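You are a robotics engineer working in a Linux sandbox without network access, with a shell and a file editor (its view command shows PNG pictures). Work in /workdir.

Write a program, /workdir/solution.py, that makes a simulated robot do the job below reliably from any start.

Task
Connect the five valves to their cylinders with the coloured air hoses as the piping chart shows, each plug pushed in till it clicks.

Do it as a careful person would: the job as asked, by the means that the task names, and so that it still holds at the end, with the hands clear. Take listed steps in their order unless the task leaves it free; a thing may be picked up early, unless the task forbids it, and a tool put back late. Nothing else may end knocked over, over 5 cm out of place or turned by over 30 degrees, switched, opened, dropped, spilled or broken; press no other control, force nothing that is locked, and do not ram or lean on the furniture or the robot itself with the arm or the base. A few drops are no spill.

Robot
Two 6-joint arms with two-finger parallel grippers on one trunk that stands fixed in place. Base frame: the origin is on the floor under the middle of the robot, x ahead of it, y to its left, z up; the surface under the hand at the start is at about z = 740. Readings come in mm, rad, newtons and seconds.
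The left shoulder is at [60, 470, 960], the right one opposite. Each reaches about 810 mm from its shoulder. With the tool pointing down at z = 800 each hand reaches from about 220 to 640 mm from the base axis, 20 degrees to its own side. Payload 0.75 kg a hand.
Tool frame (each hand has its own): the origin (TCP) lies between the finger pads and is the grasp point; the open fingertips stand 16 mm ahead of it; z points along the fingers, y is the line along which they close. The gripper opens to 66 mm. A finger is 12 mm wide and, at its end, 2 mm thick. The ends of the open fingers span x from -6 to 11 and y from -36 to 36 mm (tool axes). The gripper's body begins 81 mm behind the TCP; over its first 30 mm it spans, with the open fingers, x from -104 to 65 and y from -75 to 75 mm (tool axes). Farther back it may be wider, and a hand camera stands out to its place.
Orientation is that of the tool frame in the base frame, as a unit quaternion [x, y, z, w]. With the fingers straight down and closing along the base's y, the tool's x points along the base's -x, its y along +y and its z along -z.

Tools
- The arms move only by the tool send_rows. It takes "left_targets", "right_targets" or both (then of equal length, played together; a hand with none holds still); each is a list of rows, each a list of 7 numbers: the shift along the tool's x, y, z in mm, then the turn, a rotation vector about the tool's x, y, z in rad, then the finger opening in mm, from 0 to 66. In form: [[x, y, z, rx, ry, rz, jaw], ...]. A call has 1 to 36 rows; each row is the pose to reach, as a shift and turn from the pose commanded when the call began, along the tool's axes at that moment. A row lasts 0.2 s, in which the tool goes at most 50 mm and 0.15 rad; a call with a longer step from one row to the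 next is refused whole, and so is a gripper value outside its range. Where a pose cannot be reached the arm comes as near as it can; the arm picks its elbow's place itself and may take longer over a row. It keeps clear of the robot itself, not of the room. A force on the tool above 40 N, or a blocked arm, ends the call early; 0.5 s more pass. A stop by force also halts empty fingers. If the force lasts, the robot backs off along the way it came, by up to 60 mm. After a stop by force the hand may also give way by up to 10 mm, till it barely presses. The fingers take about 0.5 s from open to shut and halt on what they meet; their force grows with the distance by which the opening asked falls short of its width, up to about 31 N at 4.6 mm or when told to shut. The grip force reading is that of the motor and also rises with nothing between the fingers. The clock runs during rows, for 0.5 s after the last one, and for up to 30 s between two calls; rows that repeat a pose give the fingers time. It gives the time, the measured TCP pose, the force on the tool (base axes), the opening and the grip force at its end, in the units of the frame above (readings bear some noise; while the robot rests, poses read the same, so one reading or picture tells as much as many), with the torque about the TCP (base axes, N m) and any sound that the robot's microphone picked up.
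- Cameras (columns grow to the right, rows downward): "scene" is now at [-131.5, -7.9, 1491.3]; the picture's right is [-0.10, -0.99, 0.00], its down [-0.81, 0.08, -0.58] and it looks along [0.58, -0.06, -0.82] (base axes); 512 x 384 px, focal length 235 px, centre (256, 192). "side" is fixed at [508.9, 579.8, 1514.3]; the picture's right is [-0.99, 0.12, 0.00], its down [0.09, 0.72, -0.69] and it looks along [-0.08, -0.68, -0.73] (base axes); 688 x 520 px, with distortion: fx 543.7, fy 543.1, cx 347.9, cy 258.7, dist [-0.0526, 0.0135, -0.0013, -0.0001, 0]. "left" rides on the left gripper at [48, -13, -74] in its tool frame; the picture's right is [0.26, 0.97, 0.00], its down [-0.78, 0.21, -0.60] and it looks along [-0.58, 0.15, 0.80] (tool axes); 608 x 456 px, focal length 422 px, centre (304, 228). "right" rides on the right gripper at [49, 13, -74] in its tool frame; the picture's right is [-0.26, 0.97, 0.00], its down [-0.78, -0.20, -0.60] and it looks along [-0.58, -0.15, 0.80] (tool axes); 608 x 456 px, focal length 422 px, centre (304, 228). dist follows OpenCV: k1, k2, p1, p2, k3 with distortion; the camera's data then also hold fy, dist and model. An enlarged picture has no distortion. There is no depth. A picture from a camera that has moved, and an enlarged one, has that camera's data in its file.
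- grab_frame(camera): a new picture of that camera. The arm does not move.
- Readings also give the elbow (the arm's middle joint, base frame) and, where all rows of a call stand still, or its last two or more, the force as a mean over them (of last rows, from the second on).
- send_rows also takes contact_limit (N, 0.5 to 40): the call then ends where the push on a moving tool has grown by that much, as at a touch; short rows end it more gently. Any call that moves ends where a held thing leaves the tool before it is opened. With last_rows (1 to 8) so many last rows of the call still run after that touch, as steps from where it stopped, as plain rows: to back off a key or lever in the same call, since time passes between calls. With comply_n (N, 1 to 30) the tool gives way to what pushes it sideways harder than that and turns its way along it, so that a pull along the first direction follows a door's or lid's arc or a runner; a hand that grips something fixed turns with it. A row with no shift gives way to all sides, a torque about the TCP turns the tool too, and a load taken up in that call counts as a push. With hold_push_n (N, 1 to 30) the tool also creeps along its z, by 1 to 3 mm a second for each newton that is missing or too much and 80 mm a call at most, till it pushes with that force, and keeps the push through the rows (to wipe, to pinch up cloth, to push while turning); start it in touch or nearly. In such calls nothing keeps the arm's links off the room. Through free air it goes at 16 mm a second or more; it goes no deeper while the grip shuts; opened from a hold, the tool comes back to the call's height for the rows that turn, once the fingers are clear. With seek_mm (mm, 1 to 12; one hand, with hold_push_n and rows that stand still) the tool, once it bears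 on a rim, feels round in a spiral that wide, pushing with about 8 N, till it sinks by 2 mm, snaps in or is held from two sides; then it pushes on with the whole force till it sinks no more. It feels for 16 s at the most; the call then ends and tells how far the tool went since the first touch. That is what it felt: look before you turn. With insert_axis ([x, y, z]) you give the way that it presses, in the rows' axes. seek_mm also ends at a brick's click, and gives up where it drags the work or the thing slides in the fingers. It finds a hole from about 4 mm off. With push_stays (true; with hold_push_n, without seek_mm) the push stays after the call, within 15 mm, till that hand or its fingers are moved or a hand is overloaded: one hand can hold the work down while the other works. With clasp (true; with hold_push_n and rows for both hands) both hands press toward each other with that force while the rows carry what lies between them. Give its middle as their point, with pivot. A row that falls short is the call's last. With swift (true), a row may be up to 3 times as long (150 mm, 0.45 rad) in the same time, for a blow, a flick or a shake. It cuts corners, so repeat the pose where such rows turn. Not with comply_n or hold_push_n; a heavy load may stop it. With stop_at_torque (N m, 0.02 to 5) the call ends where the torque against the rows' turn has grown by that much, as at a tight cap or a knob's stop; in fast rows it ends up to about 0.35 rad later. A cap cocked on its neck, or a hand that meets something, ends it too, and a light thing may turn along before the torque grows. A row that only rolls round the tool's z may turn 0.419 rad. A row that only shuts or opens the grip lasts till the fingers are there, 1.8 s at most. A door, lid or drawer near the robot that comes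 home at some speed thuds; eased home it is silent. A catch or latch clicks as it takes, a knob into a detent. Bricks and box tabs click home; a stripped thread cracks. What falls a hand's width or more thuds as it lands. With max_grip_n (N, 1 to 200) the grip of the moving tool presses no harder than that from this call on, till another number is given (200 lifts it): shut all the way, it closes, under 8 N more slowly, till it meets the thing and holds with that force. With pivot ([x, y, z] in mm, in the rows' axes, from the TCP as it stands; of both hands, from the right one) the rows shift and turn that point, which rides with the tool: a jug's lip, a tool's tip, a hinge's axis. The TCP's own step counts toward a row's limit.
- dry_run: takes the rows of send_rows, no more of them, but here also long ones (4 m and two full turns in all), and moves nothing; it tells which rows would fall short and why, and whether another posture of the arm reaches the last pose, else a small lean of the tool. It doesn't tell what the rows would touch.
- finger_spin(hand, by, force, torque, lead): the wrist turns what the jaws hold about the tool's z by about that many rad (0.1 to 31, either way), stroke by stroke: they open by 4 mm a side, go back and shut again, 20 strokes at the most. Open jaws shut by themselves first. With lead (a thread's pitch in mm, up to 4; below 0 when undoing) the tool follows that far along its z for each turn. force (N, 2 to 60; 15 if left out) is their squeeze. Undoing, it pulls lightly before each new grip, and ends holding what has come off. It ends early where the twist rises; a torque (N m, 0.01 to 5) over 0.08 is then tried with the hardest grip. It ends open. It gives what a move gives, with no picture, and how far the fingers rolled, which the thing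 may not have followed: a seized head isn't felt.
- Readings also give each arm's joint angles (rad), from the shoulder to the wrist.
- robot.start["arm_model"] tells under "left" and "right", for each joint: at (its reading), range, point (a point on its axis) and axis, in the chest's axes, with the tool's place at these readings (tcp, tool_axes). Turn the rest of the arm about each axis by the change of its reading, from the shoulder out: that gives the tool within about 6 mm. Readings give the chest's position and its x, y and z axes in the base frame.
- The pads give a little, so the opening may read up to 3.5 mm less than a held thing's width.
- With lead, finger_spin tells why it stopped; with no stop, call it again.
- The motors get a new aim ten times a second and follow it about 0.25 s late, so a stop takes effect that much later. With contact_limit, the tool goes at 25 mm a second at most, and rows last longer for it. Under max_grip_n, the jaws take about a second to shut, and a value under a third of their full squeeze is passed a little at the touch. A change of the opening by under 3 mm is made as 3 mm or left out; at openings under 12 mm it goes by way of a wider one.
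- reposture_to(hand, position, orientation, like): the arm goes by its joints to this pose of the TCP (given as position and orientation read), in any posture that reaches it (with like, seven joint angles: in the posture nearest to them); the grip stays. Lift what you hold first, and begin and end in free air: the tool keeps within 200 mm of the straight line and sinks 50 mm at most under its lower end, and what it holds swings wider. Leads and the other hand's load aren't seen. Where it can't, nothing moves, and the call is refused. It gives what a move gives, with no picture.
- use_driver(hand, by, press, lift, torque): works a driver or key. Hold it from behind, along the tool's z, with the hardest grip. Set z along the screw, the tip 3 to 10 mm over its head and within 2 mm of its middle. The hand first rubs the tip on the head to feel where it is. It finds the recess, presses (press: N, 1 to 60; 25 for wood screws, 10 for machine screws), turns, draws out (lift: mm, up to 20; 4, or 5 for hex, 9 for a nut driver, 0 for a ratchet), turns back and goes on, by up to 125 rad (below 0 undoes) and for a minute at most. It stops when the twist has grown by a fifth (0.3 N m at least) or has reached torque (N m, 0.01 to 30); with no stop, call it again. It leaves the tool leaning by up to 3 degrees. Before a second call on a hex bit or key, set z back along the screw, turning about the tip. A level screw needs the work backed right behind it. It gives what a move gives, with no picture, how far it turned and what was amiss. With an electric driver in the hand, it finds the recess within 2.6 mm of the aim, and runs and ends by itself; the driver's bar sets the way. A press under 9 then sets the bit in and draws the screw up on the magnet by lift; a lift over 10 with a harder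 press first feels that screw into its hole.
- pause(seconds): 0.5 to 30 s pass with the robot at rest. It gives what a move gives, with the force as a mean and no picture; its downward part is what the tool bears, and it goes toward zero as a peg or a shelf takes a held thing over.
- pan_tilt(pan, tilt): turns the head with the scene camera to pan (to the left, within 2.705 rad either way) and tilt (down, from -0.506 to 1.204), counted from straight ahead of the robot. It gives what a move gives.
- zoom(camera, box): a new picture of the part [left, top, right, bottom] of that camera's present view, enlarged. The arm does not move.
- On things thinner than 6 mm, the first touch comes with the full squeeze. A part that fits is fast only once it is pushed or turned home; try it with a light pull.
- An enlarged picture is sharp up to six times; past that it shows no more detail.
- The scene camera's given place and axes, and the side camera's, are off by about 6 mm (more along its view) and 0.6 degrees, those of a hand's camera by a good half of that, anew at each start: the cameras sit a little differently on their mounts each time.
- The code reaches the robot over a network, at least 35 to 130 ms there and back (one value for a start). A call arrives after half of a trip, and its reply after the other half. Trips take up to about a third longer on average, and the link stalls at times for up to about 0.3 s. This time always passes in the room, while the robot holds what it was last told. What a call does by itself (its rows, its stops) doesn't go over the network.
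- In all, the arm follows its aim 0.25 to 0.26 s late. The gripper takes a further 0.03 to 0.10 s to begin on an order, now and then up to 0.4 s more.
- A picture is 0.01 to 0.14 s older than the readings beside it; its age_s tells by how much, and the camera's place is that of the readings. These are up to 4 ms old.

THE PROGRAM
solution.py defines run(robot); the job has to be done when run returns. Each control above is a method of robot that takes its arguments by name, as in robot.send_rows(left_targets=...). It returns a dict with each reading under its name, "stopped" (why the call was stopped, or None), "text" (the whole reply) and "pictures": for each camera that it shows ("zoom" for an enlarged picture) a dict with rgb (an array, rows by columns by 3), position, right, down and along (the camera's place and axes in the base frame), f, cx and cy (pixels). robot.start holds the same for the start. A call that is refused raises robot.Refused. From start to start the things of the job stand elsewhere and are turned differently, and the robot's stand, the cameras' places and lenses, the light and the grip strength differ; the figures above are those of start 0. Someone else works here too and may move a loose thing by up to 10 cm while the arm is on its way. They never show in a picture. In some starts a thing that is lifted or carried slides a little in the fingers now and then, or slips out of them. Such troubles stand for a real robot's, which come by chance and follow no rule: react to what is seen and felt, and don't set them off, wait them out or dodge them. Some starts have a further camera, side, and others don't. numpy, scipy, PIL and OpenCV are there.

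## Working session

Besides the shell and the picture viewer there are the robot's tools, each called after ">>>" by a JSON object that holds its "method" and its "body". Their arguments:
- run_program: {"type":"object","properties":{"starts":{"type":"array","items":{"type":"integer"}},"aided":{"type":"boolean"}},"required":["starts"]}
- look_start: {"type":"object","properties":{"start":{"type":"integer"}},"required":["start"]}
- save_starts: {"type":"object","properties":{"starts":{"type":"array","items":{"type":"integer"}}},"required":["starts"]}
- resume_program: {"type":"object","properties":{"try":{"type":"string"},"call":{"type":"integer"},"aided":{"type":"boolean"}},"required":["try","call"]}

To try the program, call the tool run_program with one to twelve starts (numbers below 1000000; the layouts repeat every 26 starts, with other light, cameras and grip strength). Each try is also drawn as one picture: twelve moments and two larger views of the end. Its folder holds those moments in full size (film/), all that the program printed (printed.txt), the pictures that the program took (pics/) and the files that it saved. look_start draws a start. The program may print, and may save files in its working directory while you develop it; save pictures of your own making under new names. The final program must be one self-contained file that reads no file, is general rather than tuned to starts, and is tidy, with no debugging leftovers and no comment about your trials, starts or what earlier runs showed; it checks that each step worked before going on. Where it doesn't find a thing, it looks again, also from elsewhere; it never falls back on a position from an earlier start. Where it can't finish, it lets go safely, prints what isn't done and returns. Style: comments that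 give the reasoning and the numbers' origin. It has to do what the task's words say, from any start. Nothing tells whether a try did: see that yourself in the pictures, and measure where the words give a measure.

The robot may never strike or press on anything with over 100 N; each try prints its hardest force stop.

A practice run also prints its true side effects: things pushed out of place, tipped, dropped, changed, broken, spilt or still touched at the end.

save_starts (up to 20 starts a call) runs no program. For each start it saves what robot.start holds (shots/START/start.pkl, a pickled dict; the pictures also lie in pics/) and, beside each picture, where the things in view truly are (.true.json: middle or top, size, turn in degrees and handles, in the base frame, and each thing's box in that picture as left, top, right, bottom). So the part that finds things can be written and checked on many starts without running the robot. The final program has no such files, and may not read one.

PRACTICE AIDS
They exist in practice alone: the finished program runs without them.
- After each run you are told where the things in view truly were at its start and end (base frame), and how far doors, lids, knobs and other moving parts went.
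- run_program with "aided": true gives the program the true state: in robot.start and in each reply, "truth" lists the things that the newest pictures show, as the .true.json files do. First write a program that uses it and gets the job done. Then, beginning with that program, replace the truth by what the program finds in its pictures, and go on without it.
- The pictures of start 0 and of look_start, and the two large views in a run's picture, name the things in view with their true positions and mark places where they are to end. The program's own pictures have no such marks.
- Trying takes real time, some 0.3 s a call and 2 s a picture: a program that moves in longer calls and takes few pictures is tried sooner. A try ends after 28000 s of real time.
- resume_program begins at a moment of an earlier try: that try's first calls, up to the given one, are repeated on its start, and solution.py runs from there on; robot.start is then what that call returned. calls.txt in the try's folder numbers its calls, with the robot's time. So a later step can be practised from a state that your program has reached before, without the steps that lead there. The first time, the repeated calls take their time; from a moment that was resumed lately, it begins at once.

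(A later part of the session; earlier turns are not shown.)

```bash
cd /workdir && cat src/p3_models.py src/p4_scene.py
```

```text
# ---------------------------------------------------------------- the things of the job
# All places are in the rack's frame: its origin is the mouth of valve C's port, X goes into the
# ports, Y to the left and Z up. Sizes (mm) are the parts' own, measured in close-up pictures.

PORTS = ('LANE 1', 'LANE 2', 'VALVE A', 'VALVE B', 'VALVE C', 'VALVE D', 'VALVE E', 'LANE 3', 'LANE 4', 'LIFT')
VALVES = range(2, 7)
PORT_Y = np.array([235., 165, 84, 42, 0, -42, -84, -165, -230, -295])
BENCH = -39.3
BLOCK_X, BLOCK_HALF, BLOCK_FOOT = 4.85, 22.7, -31.85  # the block that bears a cylinder's port
CIRCLE = np.array([[0, np.cos(a), np.sin(a)] for a in np.arange(24) * np.pi / 12])


def rack_edges(eye):
    """Brass rings, labels, blocks and the base plate's edge, as seen from a point."""
    edges, around = Edges(), np.cross(X, CIRCLE)

    def label(x, y, half, low, high, *rest):
        for k, z in ((-1, low), (1, high)):
            edges.line((x, y + k * half, low + 1), (x, y + k * half, high - 1), -k * Y, *rest)
            edges.line((x, y - half + 1, z), (x, y + half - 1, z), -k * Z, *rest)

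    for port, y in enumerate(PORT_Y):
        facing = CIRCLE @ unit(eye - y * Y)
        # The brass ring's front rim, its rear rim (often lost in a glint), the grey lip and the bore.
        for x, radius, where, side, weights, accuracy in (
                (0, 8.87, facing < 0, -1, BRASS, .25), (2.64, 9.38, facing > .1, -1, BRASS, .35),
                (0, 4.32, facing < 2, 1, BRASS, .12), (0, 3.25, facing < 2, 1, BRIGHT, .15)):
            edges.add((x, y, 0) + radius * CIRCLE[where], around[where], side * CIRCLE[where], weights, accuracy, .12)
        if port in VALVES:
            label(7.97, y, 12.07, 22.88, 47.02, PAPER, .15, .1)
            continue
        shorter = 25 * (PORTS[port] == 'LIFT')
        label(BLOCK_X, y, 21.5, 112.7 - shorter, 131.1 - shorter, BRIGHT, .25, .2)
        for k in (-1, 1):
            if k * (eye[1] - y) < BLOCK_HALF - 2:
                corner = np.array([BLOCK_X, y + k * BLOCK_HALF, 0])
                edges.line(corner + (BLOCK_FOOT + 2) * Z, corner + 16 * Z, k * Y, BRIGHT, .4, .1, pitch=4)
        edges.line((BLOCK_X, y - 20, BLOCK_FOOT), (BLOCK_X, y + 20, BLOCK_FOOT), -Z, BRIGHT, .4, .15, pitch=4)
    edges.line((4.17, -335, -39.65), (4.17, 270, -39.65), -Z, GREENISH, .4, .06, pitch=4)
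    return edges.table()


# A finger's corners in the tool's axes, y counted outward from its pad: the tip's three corners,
# then the far ends of the edge that leads, of the back edge and of the ridge that faces the camera.
FINGER = np.array([[8.56, -.1, 15.03], [8.11, 1.4, 15.9], [-.32, -.3, 14.1],
                   [-16.62, 4.05, -25.93], [16.68, 18.02, -24.11], [20, 5.4, -39]])


def finger_corners(gap, side):
    return (FINGER + gap / 2 * Y) * [1, side, 1]


def finger_edges(gap):
    edges = Edges()
    for side in (-1, 1):
        heel, back, toe, leading, trailing, _ = finger_corners(gap, side)
        edges.line(heel, toe, Z, BRIGHT, .2, .25, pitch=1)
        edges.line(toe, leading, -X, BRIGHT, .2, .25, pitch=2)
        edges.line(back, trailing, X + side / 2 * Y, BRIGHT, .2, .25, pitch=2)
    return edges.table()


def finger_hull(gap, side):
    """The finger with its edges drawn on to beyond the picture's border."""
    corners = finger_corners(gap, side)
    tips, ends = corners[[2, 1, 0]], corners[3:]
    return np.vstack([corners, ends + (ends - tips) * [[.9], [.9], [.3]], [[-30, side * 70, -45]]])


# A plug's frame has x toward the tip and its origin in the middle of its 45 mm. From the hose on it has
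# a cone, the coloured sleeve by which it is gripped, a steel hexagon and the nipple.
REAR, SHOULDER, GRIP, HEX_REAR, HEX_FRONT, TIP = -22.5, -18.4, -8., 2.2, 9.2, 22.5
REAR_RADIUS, SLEEVE, HEX_RADIUS, NIPPLE = 5., 7.35, 8.5, 3.
LYING = BENCH + 8  # height of a lying plug's axis
HOSE_LENGTH, HOSE_RADIUS = 453., 3.  # the length is that between the plugs' middles
# Colour weights that rise from bench, steel or finger to the sleeve.
COLOURS = {'red': (1, -.6, -.4), 'blue': (-.5, -.5, 1), 'yellow': (.6, .4, -1), 'green': (-1.2, 1.5, -.3),
           'black': (0, -.7, -.3)}
PLUG_HULL = np.vstack([HEX_RADIUS * CIRCLE + x * X for x in (REAR, HEX_FRONT)])


def seat(port):
    """The frame of a plug that is home: its hexagon meets the port."""
    return frame(p=(-HEX_FRONT, PORT_Y[port], 0))


def plug_edges(eye, colour):
    """Outline of the sleeve, the hexagon and, where it shows, the nipple, as seen from a point."""
    edges, tint, around = Edges(), COLOURS[colour], np.cross(X, CIRCLE)
    aside = np.hypot(eye[1], eye[2]) + 1e-6
    toward = eye * (0, 1, 1) / aside

    def flanks(first, narrow, last, wide, *rest):
        graze = (wide + (wide - narrow) * (eye[0] - last) / (last - first)) / aside
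        for k in (-1, 1) if abs(graze) < .9 else ():
            out = graze * toward + k * np.sqrt(1 - graze ** 2) * np.cross(X, toward)
            edges.line(first * X + narrow * out, last * X + wide * out, -out, *rest, pitch=1.3)

    flanks(SHOULDER + 1, SLEEVE, HEX_REAR - 2, SLEEVE, tint, .1, .08)
    flanks(REAR, REAR_RADIUS, SHOULDER, SLEEVE, tint, .15, .08)
    # The cone's wide rim is the outline where the cone faces the eye, else its narrow one.
    wall = CIRCLE @ eye - SLEEVE
    cone = wall - (SLEEVE - REAR_RADIUS) / (SHOULDER - REAR) * (eye[0] - SHOULDER)
    rim = (wall < 0) & (cone > 0)
    edges.add(SHOULDER * X + SLEEVE * CIRCLE[rim], around[rim], -CIRCLE[rim], tint, .1, .08)
    rim = (cone * (REAR - eye[0]) < 0) & (abs(CIRCLE @ toward) < .7)
    edges.add(REAR * X + REAR_RADIUS * CIRCLE[rim], around[rim], X, tint, .3, .08)
    rim = CIRCLE @ toward > .3 if eye[0] < REAR - aside else []
    edges.add(REAR * X + REAR_RADIUS * CIRCLE[rim], around[rim], X, ANY, .15, .06)
    corners = HEX_RADIUS * CIRCLE[::4]
    faces = CIRCLE[2::4] @ eye - SLEEVE > .1 * np.linalg.norm(eye)
    for i in range(6):
        a, b = corners[i], corners[(i + 1) % 6]
        if faces[i]:
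            edges.line(a + HEX_REAR * X, b + HEX_REAR * X, -X, tint, .15, .08, pitch=1.3)
            edges.line(a + HEX_FRONT * X, b + HEX_FRONT * X, -X, ANY, .1, .06, pitch=1.3)
        if faces[i] or faces[i - 1]:
            edges.line(a + HEX_REAR * X, a + HEX_FRONT * X, np.cross(X, a) - a, ANY, .1, .06, pitch=1.6)
    bare = HEX_FRONT + 1 + max(0, (HEX_FRONT - eye[0]) / aside) * 9
    if bare < TIP - 3:
        flanks(bare, NIPPLE, TIP - 1, NIPPLE, ANY, .2, .1)
    return edges.table()


def likeness(rgb, bench, gloss=0):
    """How much each pixel looks like each hose, 0 to 1, by colour ratios that the bench's green calibrates.

    A highlight on black is as bright as the bench; it counts as dark if it is narrower than `gloss` pixels.
    """
    r, g, b = np.moveaxis(np.log((rgb + 10) / (np.float32(bench) + 10)), -1, 0)
    u, v = g - r, g - b
    if gloss:
        g = cv2.morphologyEx(g, cv2.MORPH_OPEN, cv2.getStructuringElement(cv2.MORPH_ELLIPSE, (int(gloss) | 1,) * 2))
    # In (u, v) the bench is at 0, 0; grey -0.26, -0.14; red -1.2, -0.1; blue 0, -0.7;
    # yellow -0.4, 1; green 0.55, 0.3. Black is a grey half as bright as the bench.
    above = lambda value, low, high: np.clip((value - low) / (high - low), 0, 1)
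    return {'red': above(u, -.5, -.8) * above(v, .45, .25),
            'blue': above(v, -.28, -.42) * above(u, -.3, -.15),
            'yellow': above(v, .4, .6) * above(abs(u + .4), .35, .22),
            'green': above(u, .15, .3) * above(v, -.05, .05),
            'black': above(g, -.25, -.45) * above(u, -.06, -.14) * above(u, -.5, -.4) * above(abs(v + .12), .22, .15)}


def find_plugs(view, T, like, places, yaws):
    """Lying plugs of one colour as (score, frame), best first, tried with the sleeve at each place and heading.

    The colour counts for a plug on the sleeve and the hose's stub, and against it beside and ahead;
    a clear plug scores 1.4, the same plug taken back to front about 1.
    """
    uv = view.pixels(apply(T, places))
    places = places[(view.margin(uv) > 6) & (sample(like, uv) > .5)][:4000] if len(places) else places
    if not len(places):
        return []
    axis = np.c_[np.cos(yaws), np.sin(yaws), 0 * yaws]
    ray = places - inverse(T)[:3, 3]
    side = np.cross(axis, (ray / np.linalg.norm(ray, axis=1, keepdims=True))[:, None])
    sine = np.linalg.norm(side, axis=-1, keepdims=True)
    # Seen aslant, the sleeve's round ends cover this much more of its axis.
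    side, overhang = side / sine, SLEEVE * np.sqrt(1 - np.minimum(sine, 1) ** 2) / sine

    def mean(alongs, acrosses):
        total = 0
        for along, across in itertools.product(alongs, acrosses):
            uv = view.pixels(apply(T, places[:, None] + along * axis + across * side))
            total = total + np.where(sample(view.hidden, uv) > 0, .5, sample(like, uv))
        return total / len(alongs) / len(acrosses)

    score = (mean((-8, -3, 3, 8), (-5, 0, 5)) - .6 * mean((-8, 0, 8), (-10, 10))
             - .5 * mean((13 + overhang, 17 + overhang), (-4, 0, 4)) - .4 * mean((-17 - overhang,), (-7, 7))
             + .4 * mean((-17 - overhang, -23 - overhang), (0,)))
    plugs = []
    while score.max() > .5 and len(plugs) < 4:
        i, k = np.unravel_index(score.argmax(), score.shape)
        near = np.linalg.norm(places - places[i], axis=1) < 22
        rows, columns = np.nonzero((score > score[i, k] - .04) & near[:, None] & (axis @ axis[k] > .8))
        way = unit(axis[columns].mean(0))
        plugs.append((score[i, k], frame(spin(Z, np.arctan2(way[1], way[0])), places[rows].mean(0) - GRIP * way)))
        score[near] = 0
    return plugs


def fit_plug(view, colour, T, prior, search=True):
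    """Fits a plug near T (plug to camera), after a search through all that the prior allows."""
    pose = lambda x: T @ nudge([*x[:3], 0, *x[4:]]) @ frame(spin(X, x[3]))
    fit = lambda x, reaches: Fit([view], lambda eye: plug_edges(eye, colour), pose, prior, reaches, x)
    if not search:
        return fit(None, [4, 3, 2, 2])
    doubt, firmness = np.sqrt(np.diag(prior)), np.linalg.inv(prior)
    ray, per_pixel = T[:3, :3].T @ unit(T[:3, 3]), T[2, 3] / view.f
    matcher = Matcher(view, int(3 * doubt[:3].max() / per_pixel * .7))
    moves = matcher.shifts @ T[:2, :3] * per_pixel

    def tries(deviation, step):
        """Steps of a size that shifts the outline by 3 pixels when it is 100 mm from the camera."""
        step *= T[2, 3] / 100
        return np.arange(-round(2 * deviation / step), round(2 * deviation / step) + 1) * step

    starts = []
    for roll in np.arange(-30, 30, 10) * DEG:
        edges, found = plug_edges(inverse(pose([0, 0, 0, roll, 0, 0]))[:3, 3], colour), []
        for depth, pitch, yaw in itertools.product(tries(np.sqrt(ray @ prior[:3, :3] @ ray), 4),
                                                   tries(doubt[4], 3 * DEG), tries(doubt[5], 4 * DEG)):
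            x = np.r_[depth * ray, roll, pitch, yaw]
            places = x[:3] + moves
            odd = ((places @ firmness[:3, :3]) * places).sum(-1) + x[3:] @ firmness[3:, 3:] @ x[3:]
            scores = matcher.scores(edges, pose(x)) - .004 * odd
            found.append((scores.max(), *places.reshape(-1, 3)[scores.argmax()], *x[3:]))
        starts.append(max(found))
    fits = [(score, fit(x, [3, 2, 2])) for score, *x in sorted(starts)[-3:]]
    return max(fits, key=lambda f: f[0] + f[1].share / 2)[1]


def hose_edges(eye, colour):
    """Outline of a short piece of hose along X, as seen from a point."""
    edges, toward = Edges(), unit(eye * (0, 1, 1))
    for k in (-1, 1):
        out = HOSE_RADIUS / (eye @ toward) * toward + k * np.cross(X, toward)
        edges.line(HOSE_RADIUS * out - 14 * X, HOSE_RADIUS * out + 14 * X, -out, COLOURS[colour], .15, .08, pitch=1)
    return edges.table()


def find_hose(view, colour, T):
    """The frame on the axis of a bare hose that passes near the frame T (to camera), or None.

    The camera looks along the hose, so its heading and its place across are sought first.
    How wide it shows there tells its height to some 4 mm, for it may arch far above the bench.
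    """
    ground = view.pixels(apply(T, np.mgrid[-42:43:3, -45:46:3, -3:-2].reshape(3, -1).T))
    ground = ground[(view.margin(ground) > 1) & (sample(view.hidden, ground) == 0)]
    if len(ground) < 50:
        return None
    like = likeness(view.rgb, np.median(sample(view.rgb, ground), 0))[colour]
    like = np.where(view.hidden > 0, np.float32(.4), like)
    stretch = np.mgrid[-18:19:3, -2:3:2, 0:1].reshape(3, -1).T
    tries = [frame(spin(Z, yaw), across * Y) for yaw in np.arange(-30, 31, 3) * DEG for across in range(-24, 25)]
    scores = np.array([sample(like, view.pixels(apply(T @ F, stretch))).mean() - abs(F[1, 3]) / 400 for F in tries])
    if scores.max() < .55:
        return None
    F = np.mean([F for F, score in zip(tries, scores) if score > scores.max() - .04], 0)
    T = T @ frame(spin(Z, heading(F)), F[:3, 3])
    _, aside, above = inverse(T)[:3, 3]
    pose = lambda x: T @ nudge([0, x[0] + x[1] * aside / above, x[1], 0, 0, x[2]])
    fit = Fit([view], lambda eye: hose_edges(eye, colour), pose, np.diag([2, 15, 5 * DEG]) ** 2, [5, 4, 3, 2, 2])
    return fit.pose if fit.share > .4 else T


def box(xs, ys, zs):
    return np.array([xs, ys, zs], float).T


# What the rack fills, as boxes of lowest and highest corner.
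RACK_BOXES = np.array([box((4, 80), (-335, 275), (-40, -31)), box((4, 80), (-108, 108), (-31, 60))]
                      + [box(xs, (y - half, y + half), (-31, top - 25 * (name == 'LIFT')))
                         for port, (name, y) in enumerate(zip(PORTS, PORT_Y)) if port not in VALVES
                         for xs, half, top in (((4, 52), 23, 135), ((18, 38), 10, 165))])


# ---------------------------------------------------------------- the head camera

def top_view(views, to_camera, xs, ys, z):
    """The pictures laid on a level plane, rows along X and columns along Y, and which one shows each place."""
    grid = np.stack(np.meshgrid(xs, ys, [z], indexing='ij'), -1)[:, :, 0]
    points = apply(to_camera, grid)
    pixels = [view.pixels(points) for view in views]
    margins = np.array([view.margin(uv) for view, uv in zip(views, pixels)])
    source = np.where(margins.max(0) > 1, margins.argmax(0), -1)
    image = np.zeros(grid.shape, np.float32)
    for i, (view, uv) in enumerate(zip(views, pixels)):
        image[source == i] = sample(view.rgb, uv)[source == i]
    return image, source


def locate_rack(views, bench_z):
    """The rack's pose in the base frame and the head camera's in the rack's, or None."""
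    camera, height = views[0].pose, bench_z - BENCH
    xs, ys = np.arange(330., 760), np.arange(-650., 600)
    image, _ = top_view(views, inverse(camera), xs, ys, height)
    r, g, b = cv2.split(np.log(image + 10))
    brass = np.clip(np.minimum(r, g) - b - .2, 0, .4)
    # A ring is brass with none above, below or beside it, which a yellow hose cannot mimic.
    spot = cv2.blur(brass, (15, 15))
    around = [np.roll(spot, k, axis) for axis in (0, 1) for k in (-20, 20)]
    spot = np.clip(spot - np.max(around, 0), 0, .12)
    guesses = []
    for yaw in np.arange(-20, 20.1, 1) * DEG:
        votes = sum(np.roll(spot, np.round([y * np.sin(yaw), -y * np.cos(yaw)]).astype(int), (0, 1)) for y in PORT_Y)
        i, j = np.unravel_index(votes.argmax(), votes.shape)
        guesses.append((votes.max(), yaw, xs[i], ys[j]))
    _, yaw, x, y = max(guesses)
    rough = frame(spin(Z, yaw), (x, y, height))
    # The rack stands level on the bench; the camera is off by some 6 mm and 0.6 degrees.
    place = lambda e: rough @ nudge([e[6], e[7], 0, 0, 0, e[8]])
    prior = np.diag(np.array([6, 6, 10, .6 * DEG, .6 * DEG, .6 * DEG, 30, 30, 5 * DEG]) ** 2)
    fit = Fit(views, rack_edges, lambda e: nudge(e[:6]) @ inverse(camera) @ place(e), prior, [6, 4, 3, 2, 2])
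    return (place(fit.x), inverse(fit.pose)) if fit.share > .6 else None


def zoom_tiles(robot, whole, corners):
    """Enlarged pictures, side by side and overlapping, that cover some points of the base frame."""
    uv = whole.pixels(apply(inverse(whole.pose), corners))
    low, high = np.maximum(uv.min(0), 0), np.minimum(uv.max(0), whole.size)
    height = high[1] - low[1]
    width = min(height * 4 / 3, high[0] - low[0])
    count = int(np.ceil((high[0] - low[0] - 20) / (width - 20)))
    boxes = [[left, low[1], left + width, high[1]] for left in np.linspace(low[0], high[0] - width, count)]
    return [zoom(robot, 'scene', b) for b in boxes]


def grab(robot, camera):
    return View(robot.grab_frame(camera=camera)['pictures'][camera])


def zoom(robot, camera, edges):
    return View(robot.zoom(camera=camera, box=[int(round(e)) for e in edges])['pictures']['zoom'])


def sheets(view, column):
    """Boxes round the upper part of the sheets of warm white paper in a picture, those near a column first."""
    r, g, b = cv2.split(np.log(view.rgb + 10))
    bright = np.minimum(g, b) > np.percentile(g, 95) - .45
    warmth = r - b - np.percentile((r - b)[bright], 25)
    found = []
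    for rank, mask in enumerate([bright & (warmth > level) for level in (.07, .11, .04)]
                                + [g > np.percentile(g, 95) - .15]):
        mask = cv2.morphologyEx(np.uint8(mask), cv2.MORPH_OPEN, np.ones((2, 2)))
        for outline in cv2.findContours(mask, cv2.RETR_EXTERNAL, cv2.CHAIN_APPROX_SIMPLE)[0]:
            x, y, w, h = cv2.boundingRect(outline)
            if 60 < min(w, h) and max(w, h) < 220:
                edges = np.clip([x - 5, y - 3, x + w + 5, y + (w + 10) * .75 - 3], 0, np.tile(view.size, 2))
                found.append((abs(x + w / 2 - column) > w, rank, tuple(edges)))
    return [edges for _, _, edges in sorted(found)]


# The shares of red, green and blue that each of the chart's inks takes from the paper.
INKS = {'red': (.2, .75, .72), 'blue': (.77, .6, .15), 'yellow': (.08, .22, .8), 'green': (.8, .4, .62),
        'black': (.82, .8, .78)}


def read_chart(view):
    """The hose colour for each port, or None.

    The chart draws the ten parts as a row of boxes in the order in which they stand on the rack,
    and each hose as a line of its colour that hangs from two boxes. A cut just under the boxes
    therefore meets ten thin strokes; all cuts that do so vote.
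    """
    paper = cv2.blur(cv2.dilate(view.rgb, np.ones((41, 41))), (41, 41))
    ink = 1 - view.rgb / (paper + 1)
    inks = np.array([unit(share) for share in INKS.values()])
    columns, votes = np.arange(view.size[0]), collections.Counter()
    for slope, row in itertools.product(np.arange(-.2, .21, .02), range(0, view.size[1], 3)):
        cut = ink[np.clip(row + slope * (columns - columns.mean()), 0, view.size[1] - 1).astype(int), columns]
        flips = np.flatnonzero(np.diff(np.r_[0, cut.max(1) > .45, 0])).reshape(-1, 2)
        strokes = [cut[a:b].mean(0) for a, b in flips if 1 < b - a < 13 and cut[a:b].max() > .55]
        if len(strokes) == len(PORTS):
            colours = tuple(list(INKS)[(inks @ stroke).argmax()] for stroke in strokes)
            if len({colours[port] for port in VALVES}) == 5 and all(colours.count(c) == 2 for c in INKS):
                votes[colours] += 1
    colours, count = max(votes.items(), key=lambda vote: vote[1], default=(None, 0))
    return colours if count >= max(3, .7 * votes.total()) else None


def distances(points, others):
    """Each point's distance from the nearest of some others."""
    return cdist(points, others).min(1, initial=1000)


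GLOSS = 10.  # a highlight on a sleeve is narrower than this (mm)


class Survey:
    """What lies on the bench now, from the head camera's pictures; `camera` is its pose in the rack's frame."""

    XS, YS = np.arange(-400., 60, 2), np.arange(-600., 560, 2)

    def __init__(self, views, camera):
        self.views, self.T = views, inverse(camera)
        self.image, source = top_view(views, self.T, self.XS, self.YS, LYING)
        self.grid = np.stack(np.meshgrid(self.XS, self.YS, [LYING], indexing='ij'), -1)[:, :, 0]
        self.bench = np.median(self.image[(source >= 0) & (abs(self.grid[..., 0] + 120) < 100)
                                          & (abs(self.grid[..., 1]) < 350)], 0)
        self.map_bench(source >= 0)
        self.lines = {colour: self.trace(colour) for colour in COLOURS}
        self.plugs = {colour: self.find(colour) for colour in COLOURS}
        self.over = {colour: self.covers(colour) for colour in COLOURS}

    def map_bench(self, seen):
        """Tells open bench, with whatever thin things lie on it, from bulky things and the void round it."""
        r, g, b = cv2.split(np.log((self.image + 10) / (self.bench + 10)))
        green = seen & (abs(g - r) < .14) & (abs(g - b) < .14)
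        likes = likeness(self.image, self.bench, GLOSS / 2)
        # Hoses and plugs are under 25 mm thick, and side by side they are still not one colour.
        disc = cv2.getStructuringElement(cv2.MORPH_ELLIPSE, (13, 13))
        thick = lambda mask: cv2.morphologyEx(np.uint8(mask), cv2.MORPH_OPEN, disc) > 0
        self.hoses = {c: (like > .5) & ~thick(like > .5) for c, like in likes.items()}
        bulky = thick(~green & ~np.any(list(self.hoses.values()), 0))
        self.open = ~bulky & (self.grid[..., 0] < 0)
        for c in COLOURS:
            self.hoses[c] &= (cv2.erode(np.uint8(~bulky), np.ones((3, 3))) > 0) & (self.grid[..., 0] < -2)
        rack = (self.grid[..., 0] > -14) & (self.grid[..., 1] > -400) & (self.grid[..., 1] < 340)
        void = np.minimum.accumulate(bulky)  # all that is before the bench's front edge
        # Each place's distance from things that stand on the bench, and from these or the bench's edges.
        self.things, self.foreign = (cv2.distanceTransform(np.uint8(~bulky | rack | spared), cv2.DIST_L2, 3) * 2
                                     for spared in (void, False))
        self.right_end = self.YS[(green & self.open).sum(0) > 10].min()

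    def value(self, image, points):
        """A map's values at points of the rack's frame."""
        uv = np.stack([points[..., 1] - self.YS[0], points[..., 0] - self.XS[0]], -1) / 2 + .5
        return sample(np.float32(image), uv)

    def room(self, *points):
        """How near the nearest of some places on the bench is to its edges or to a foreign thing."""
        return self.value(self.foreign, np.array(points)).min()

    def trace(self, colour):
        """The middle line of what shows of a hose, as points 5 mm apart; it may pass under other hoses."""
        grown = lambda colours, size: cv2.dilate(np.uint8(sum(self.hoses[c] for c in colours)), np.ones((size, size))) > 0
        own = self.hoses[colour] & (self.foreign > 12)
        if colour == 'black':  # the shaded side of any hose looks black, and so does the shadow by a bulky thing
            own &= ~grown(set(COLOURS) - {colour}, 5) & (self.things > 26)
        _, labels, stats, _ = cv2.connectedComponentsWithStats(np.uint8(own))
        ways = grown(COLOURS, 5)
        points, areas = self.grid[ways], (stats[labels, cv2.CC_STAT_AREA] * own)[ways]
        if not (areas > 40).any():
            return np.zeros((0, 3))
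        # The start is the largest piece of the hose; a lone shadow by a foreign thing is not taken for it.
        tree, own, groups = KDTree(points), areas > 8, cv2.connectedComponents(np.uint8(ways))[1][ways]
        sure = own & (self.foreign[ways] > 30)
        end = (areas * (1 + 100 * sure * (groups == np.bincount(groups, sure).argmax()))).argmax()
        graph = tree.sparse_distance_matrix(tree, 3, output_type='coo_matrix').multiply(np.where(own, 1, 12)).tocsr()
        # The place farthest along the hose from any of its points is an end, and from there the other end.
        for _ in range(2):
            cost, before = dijkstra(graph, indices=end, return_predecessors=True)
            gains = np.linalg.norm(points - points[np.maximum(before, 0)], axis=1) * np.where(own, 1, -.4)
            gone = np.zeros(len(points))
            for i in np.argsort(cost)[1:np.isfinite(cost).sum()]:
                gone[i] = gone[before[i]] + gains[i]
            end = gone.argmax()
        path = [end]
        while before[path[-1]] >= 0:
            path.append(before[path[-1]])
        line = np.array([np.average(points[near], 0, own[near] + .01) for near in tree.query_ball_point(points[path], 9)])
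        along = np.r_[0, np.linalg.norm(np.diff(line, axis=0), axis=1).cumsum()]
        return np.array([np.interp(np.arange(0, along[-1] + 1, 5), along, values) for values in line.T]).T

    def gaps(self, colour):
        """The places where a hose's colour is missing from its line, for each other hose that passes there."""
        line, others = self.lines[colour], [c for c in COLOURS if c != colour]
        line = np.linspace(line[:-1], line[1:], 3, endpoint=False).reshape(-1, 3)
        line = line[self.value(self.hoses[colour], line) < .3] if len(line) else line
        ranks = [distances(line, self.lines[c]) + 7 * (c == 'black') for c in others]  # black is traced least surely
        return {c: line[(distances(line, self.lines[c]) < 6) & (np.argmin(ranks, 0) == i)] for i, c in enumerate(others)}

    def covers(self, colour):
        """The hoses that lie on top of this one and so break its line.

        Black cannot be told from a shadow; it counts as under those that cross or touch it unbroken.
        """
        if colour != 'black':
            return {c for c, gaps in self.gaps(colour).items() if len(gaps)}
        return {c for c, line in self.lines.items() if c != colour and (
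            (distances(line, self.lines[colour]) < 6) & (distances(line, self.gaps(c)[colour]) > 25)).any()}

    def find(self, colour):
        """The loose plugs of a colour, best first; one that shows less clearly counts only at an end of its hose."""
        core = (cv2.blur(np.float32(self.hoses[colour]), (5, 5)) > .7) & (self.things > 12) & (self.grid[..., 0] < -18)
        plugs = []
        # With its highlight filled in, a black sleeve may merge with its hexagon; so it is tried both ways.
        for view, gloss in itertools.product(self.views, {0, GLOSS * (colour == 'black')}):
            like = likeness(view.rgb, self.bench, gloss * view.f / self.T[2, 3])[colour]
            for score, plug in find_plugs(view, self.T, like, self.grid[core], np.arange(0, 360, 6) * DEG):
                margin = view.margin(view.pixels(apply(self.T @ plug, [[-40, 0, 0], [25, 0, 0]]))).min()
                plugs.append((score + min(margin, 0) / 50, plug))
        kept, line = [], self.lines[colour]
        for score, plug in sorted(plugs, key=lambda found: -found[0]):
            sleeve = apply(plug, GRIP * X)
            ends = [end for end in (line, line[::-1]) if len(line) > 12 and np.linalg.norm(end[0] - sleeve) < 28]
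            if ends and (ends[0][0] - ends[0][10]) @ plug[:3, 0] < 0:  # a plug points away from its hose
                plug = plug @ frame(spin(Z, np.pi), 2 * GRIP * X)
            if score > (1 if ends else 1.25) and all(np.linalg.norm(sleeve - apply(k, GRIP * X)) > 22 for k in kept):
                kept.append(plug)
        return kept

    def shows_plug(self, port, colour):
        """Whether a port holds a sleeve of the colour. Black is told by the brass that it hides under the bore."""
        alongs, height = ((HEX_FRONT,), -6.5) if colour == 'black' else (range(-20, -3, 2), 0)
        points = apply(self.T @ seat(port), list(itertools.product(alongs, (-3, 0, 3), (height,))))
        view = max(self.views, key=lambda view: view.margin(view.pixels(points)).min())
        rgb = sample(view.rgb, view.pixels(points))
        r, g, b = np.log(rgb.mean(0) + 10)
        return min(r, g) - b < .1 if colour == 'black' else likeness(rgb, self.bench)[colour].mean() > .25

    def clearance(self, points):
        """The least distance of points from the foreign things on the bench and from the bench's right end.

        Such things are taken to be up to 70 mm high and to fill all that they cover in the picture.
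        """
        low = points[points[:, 2] < BENCH + 70]
        eye = inverse(self.T)[:3, 3]
        shadows = eye + (low - eye) * ((LYING - eye[2]) / (low[:, 2:] - eye[2]))
        return min(self.value(self.things, shadows).min() if len(low) else 99, points[:, 1].min() - self.right_end)

    def near(self, points, colours):
        """How near these hoses come to a point, or to any of several."""
        return min((distances(np.atleast_2d(points), self.lines[c]).min(initial=1000) for c in colours), default=1000)

    def finger_room(self, plug, colours):
        """How near (mm) the middle lines of these hoses come to where the fingers grip a plug.

        Another plug counts as two hoses side by side, and the fingers are narrow along the plug.
        """
        flanks = np.mgrid[-18:19:6, -5:6:10, 0:1].reshape(3, -1).T
        others = [self.lines[c] for c in colours] + [apply(p, flanks) for c in colours for p in self.plugs[c]]
        others = apply(inverse(plug), np.vstack(others + [1000 * Z])) - GRIP * X
        others[:, 0] = np.maximum(abs(others[:, 0]) - 5, 0) * 2
        return np.linalg.norm(others, axis=1).min()
```

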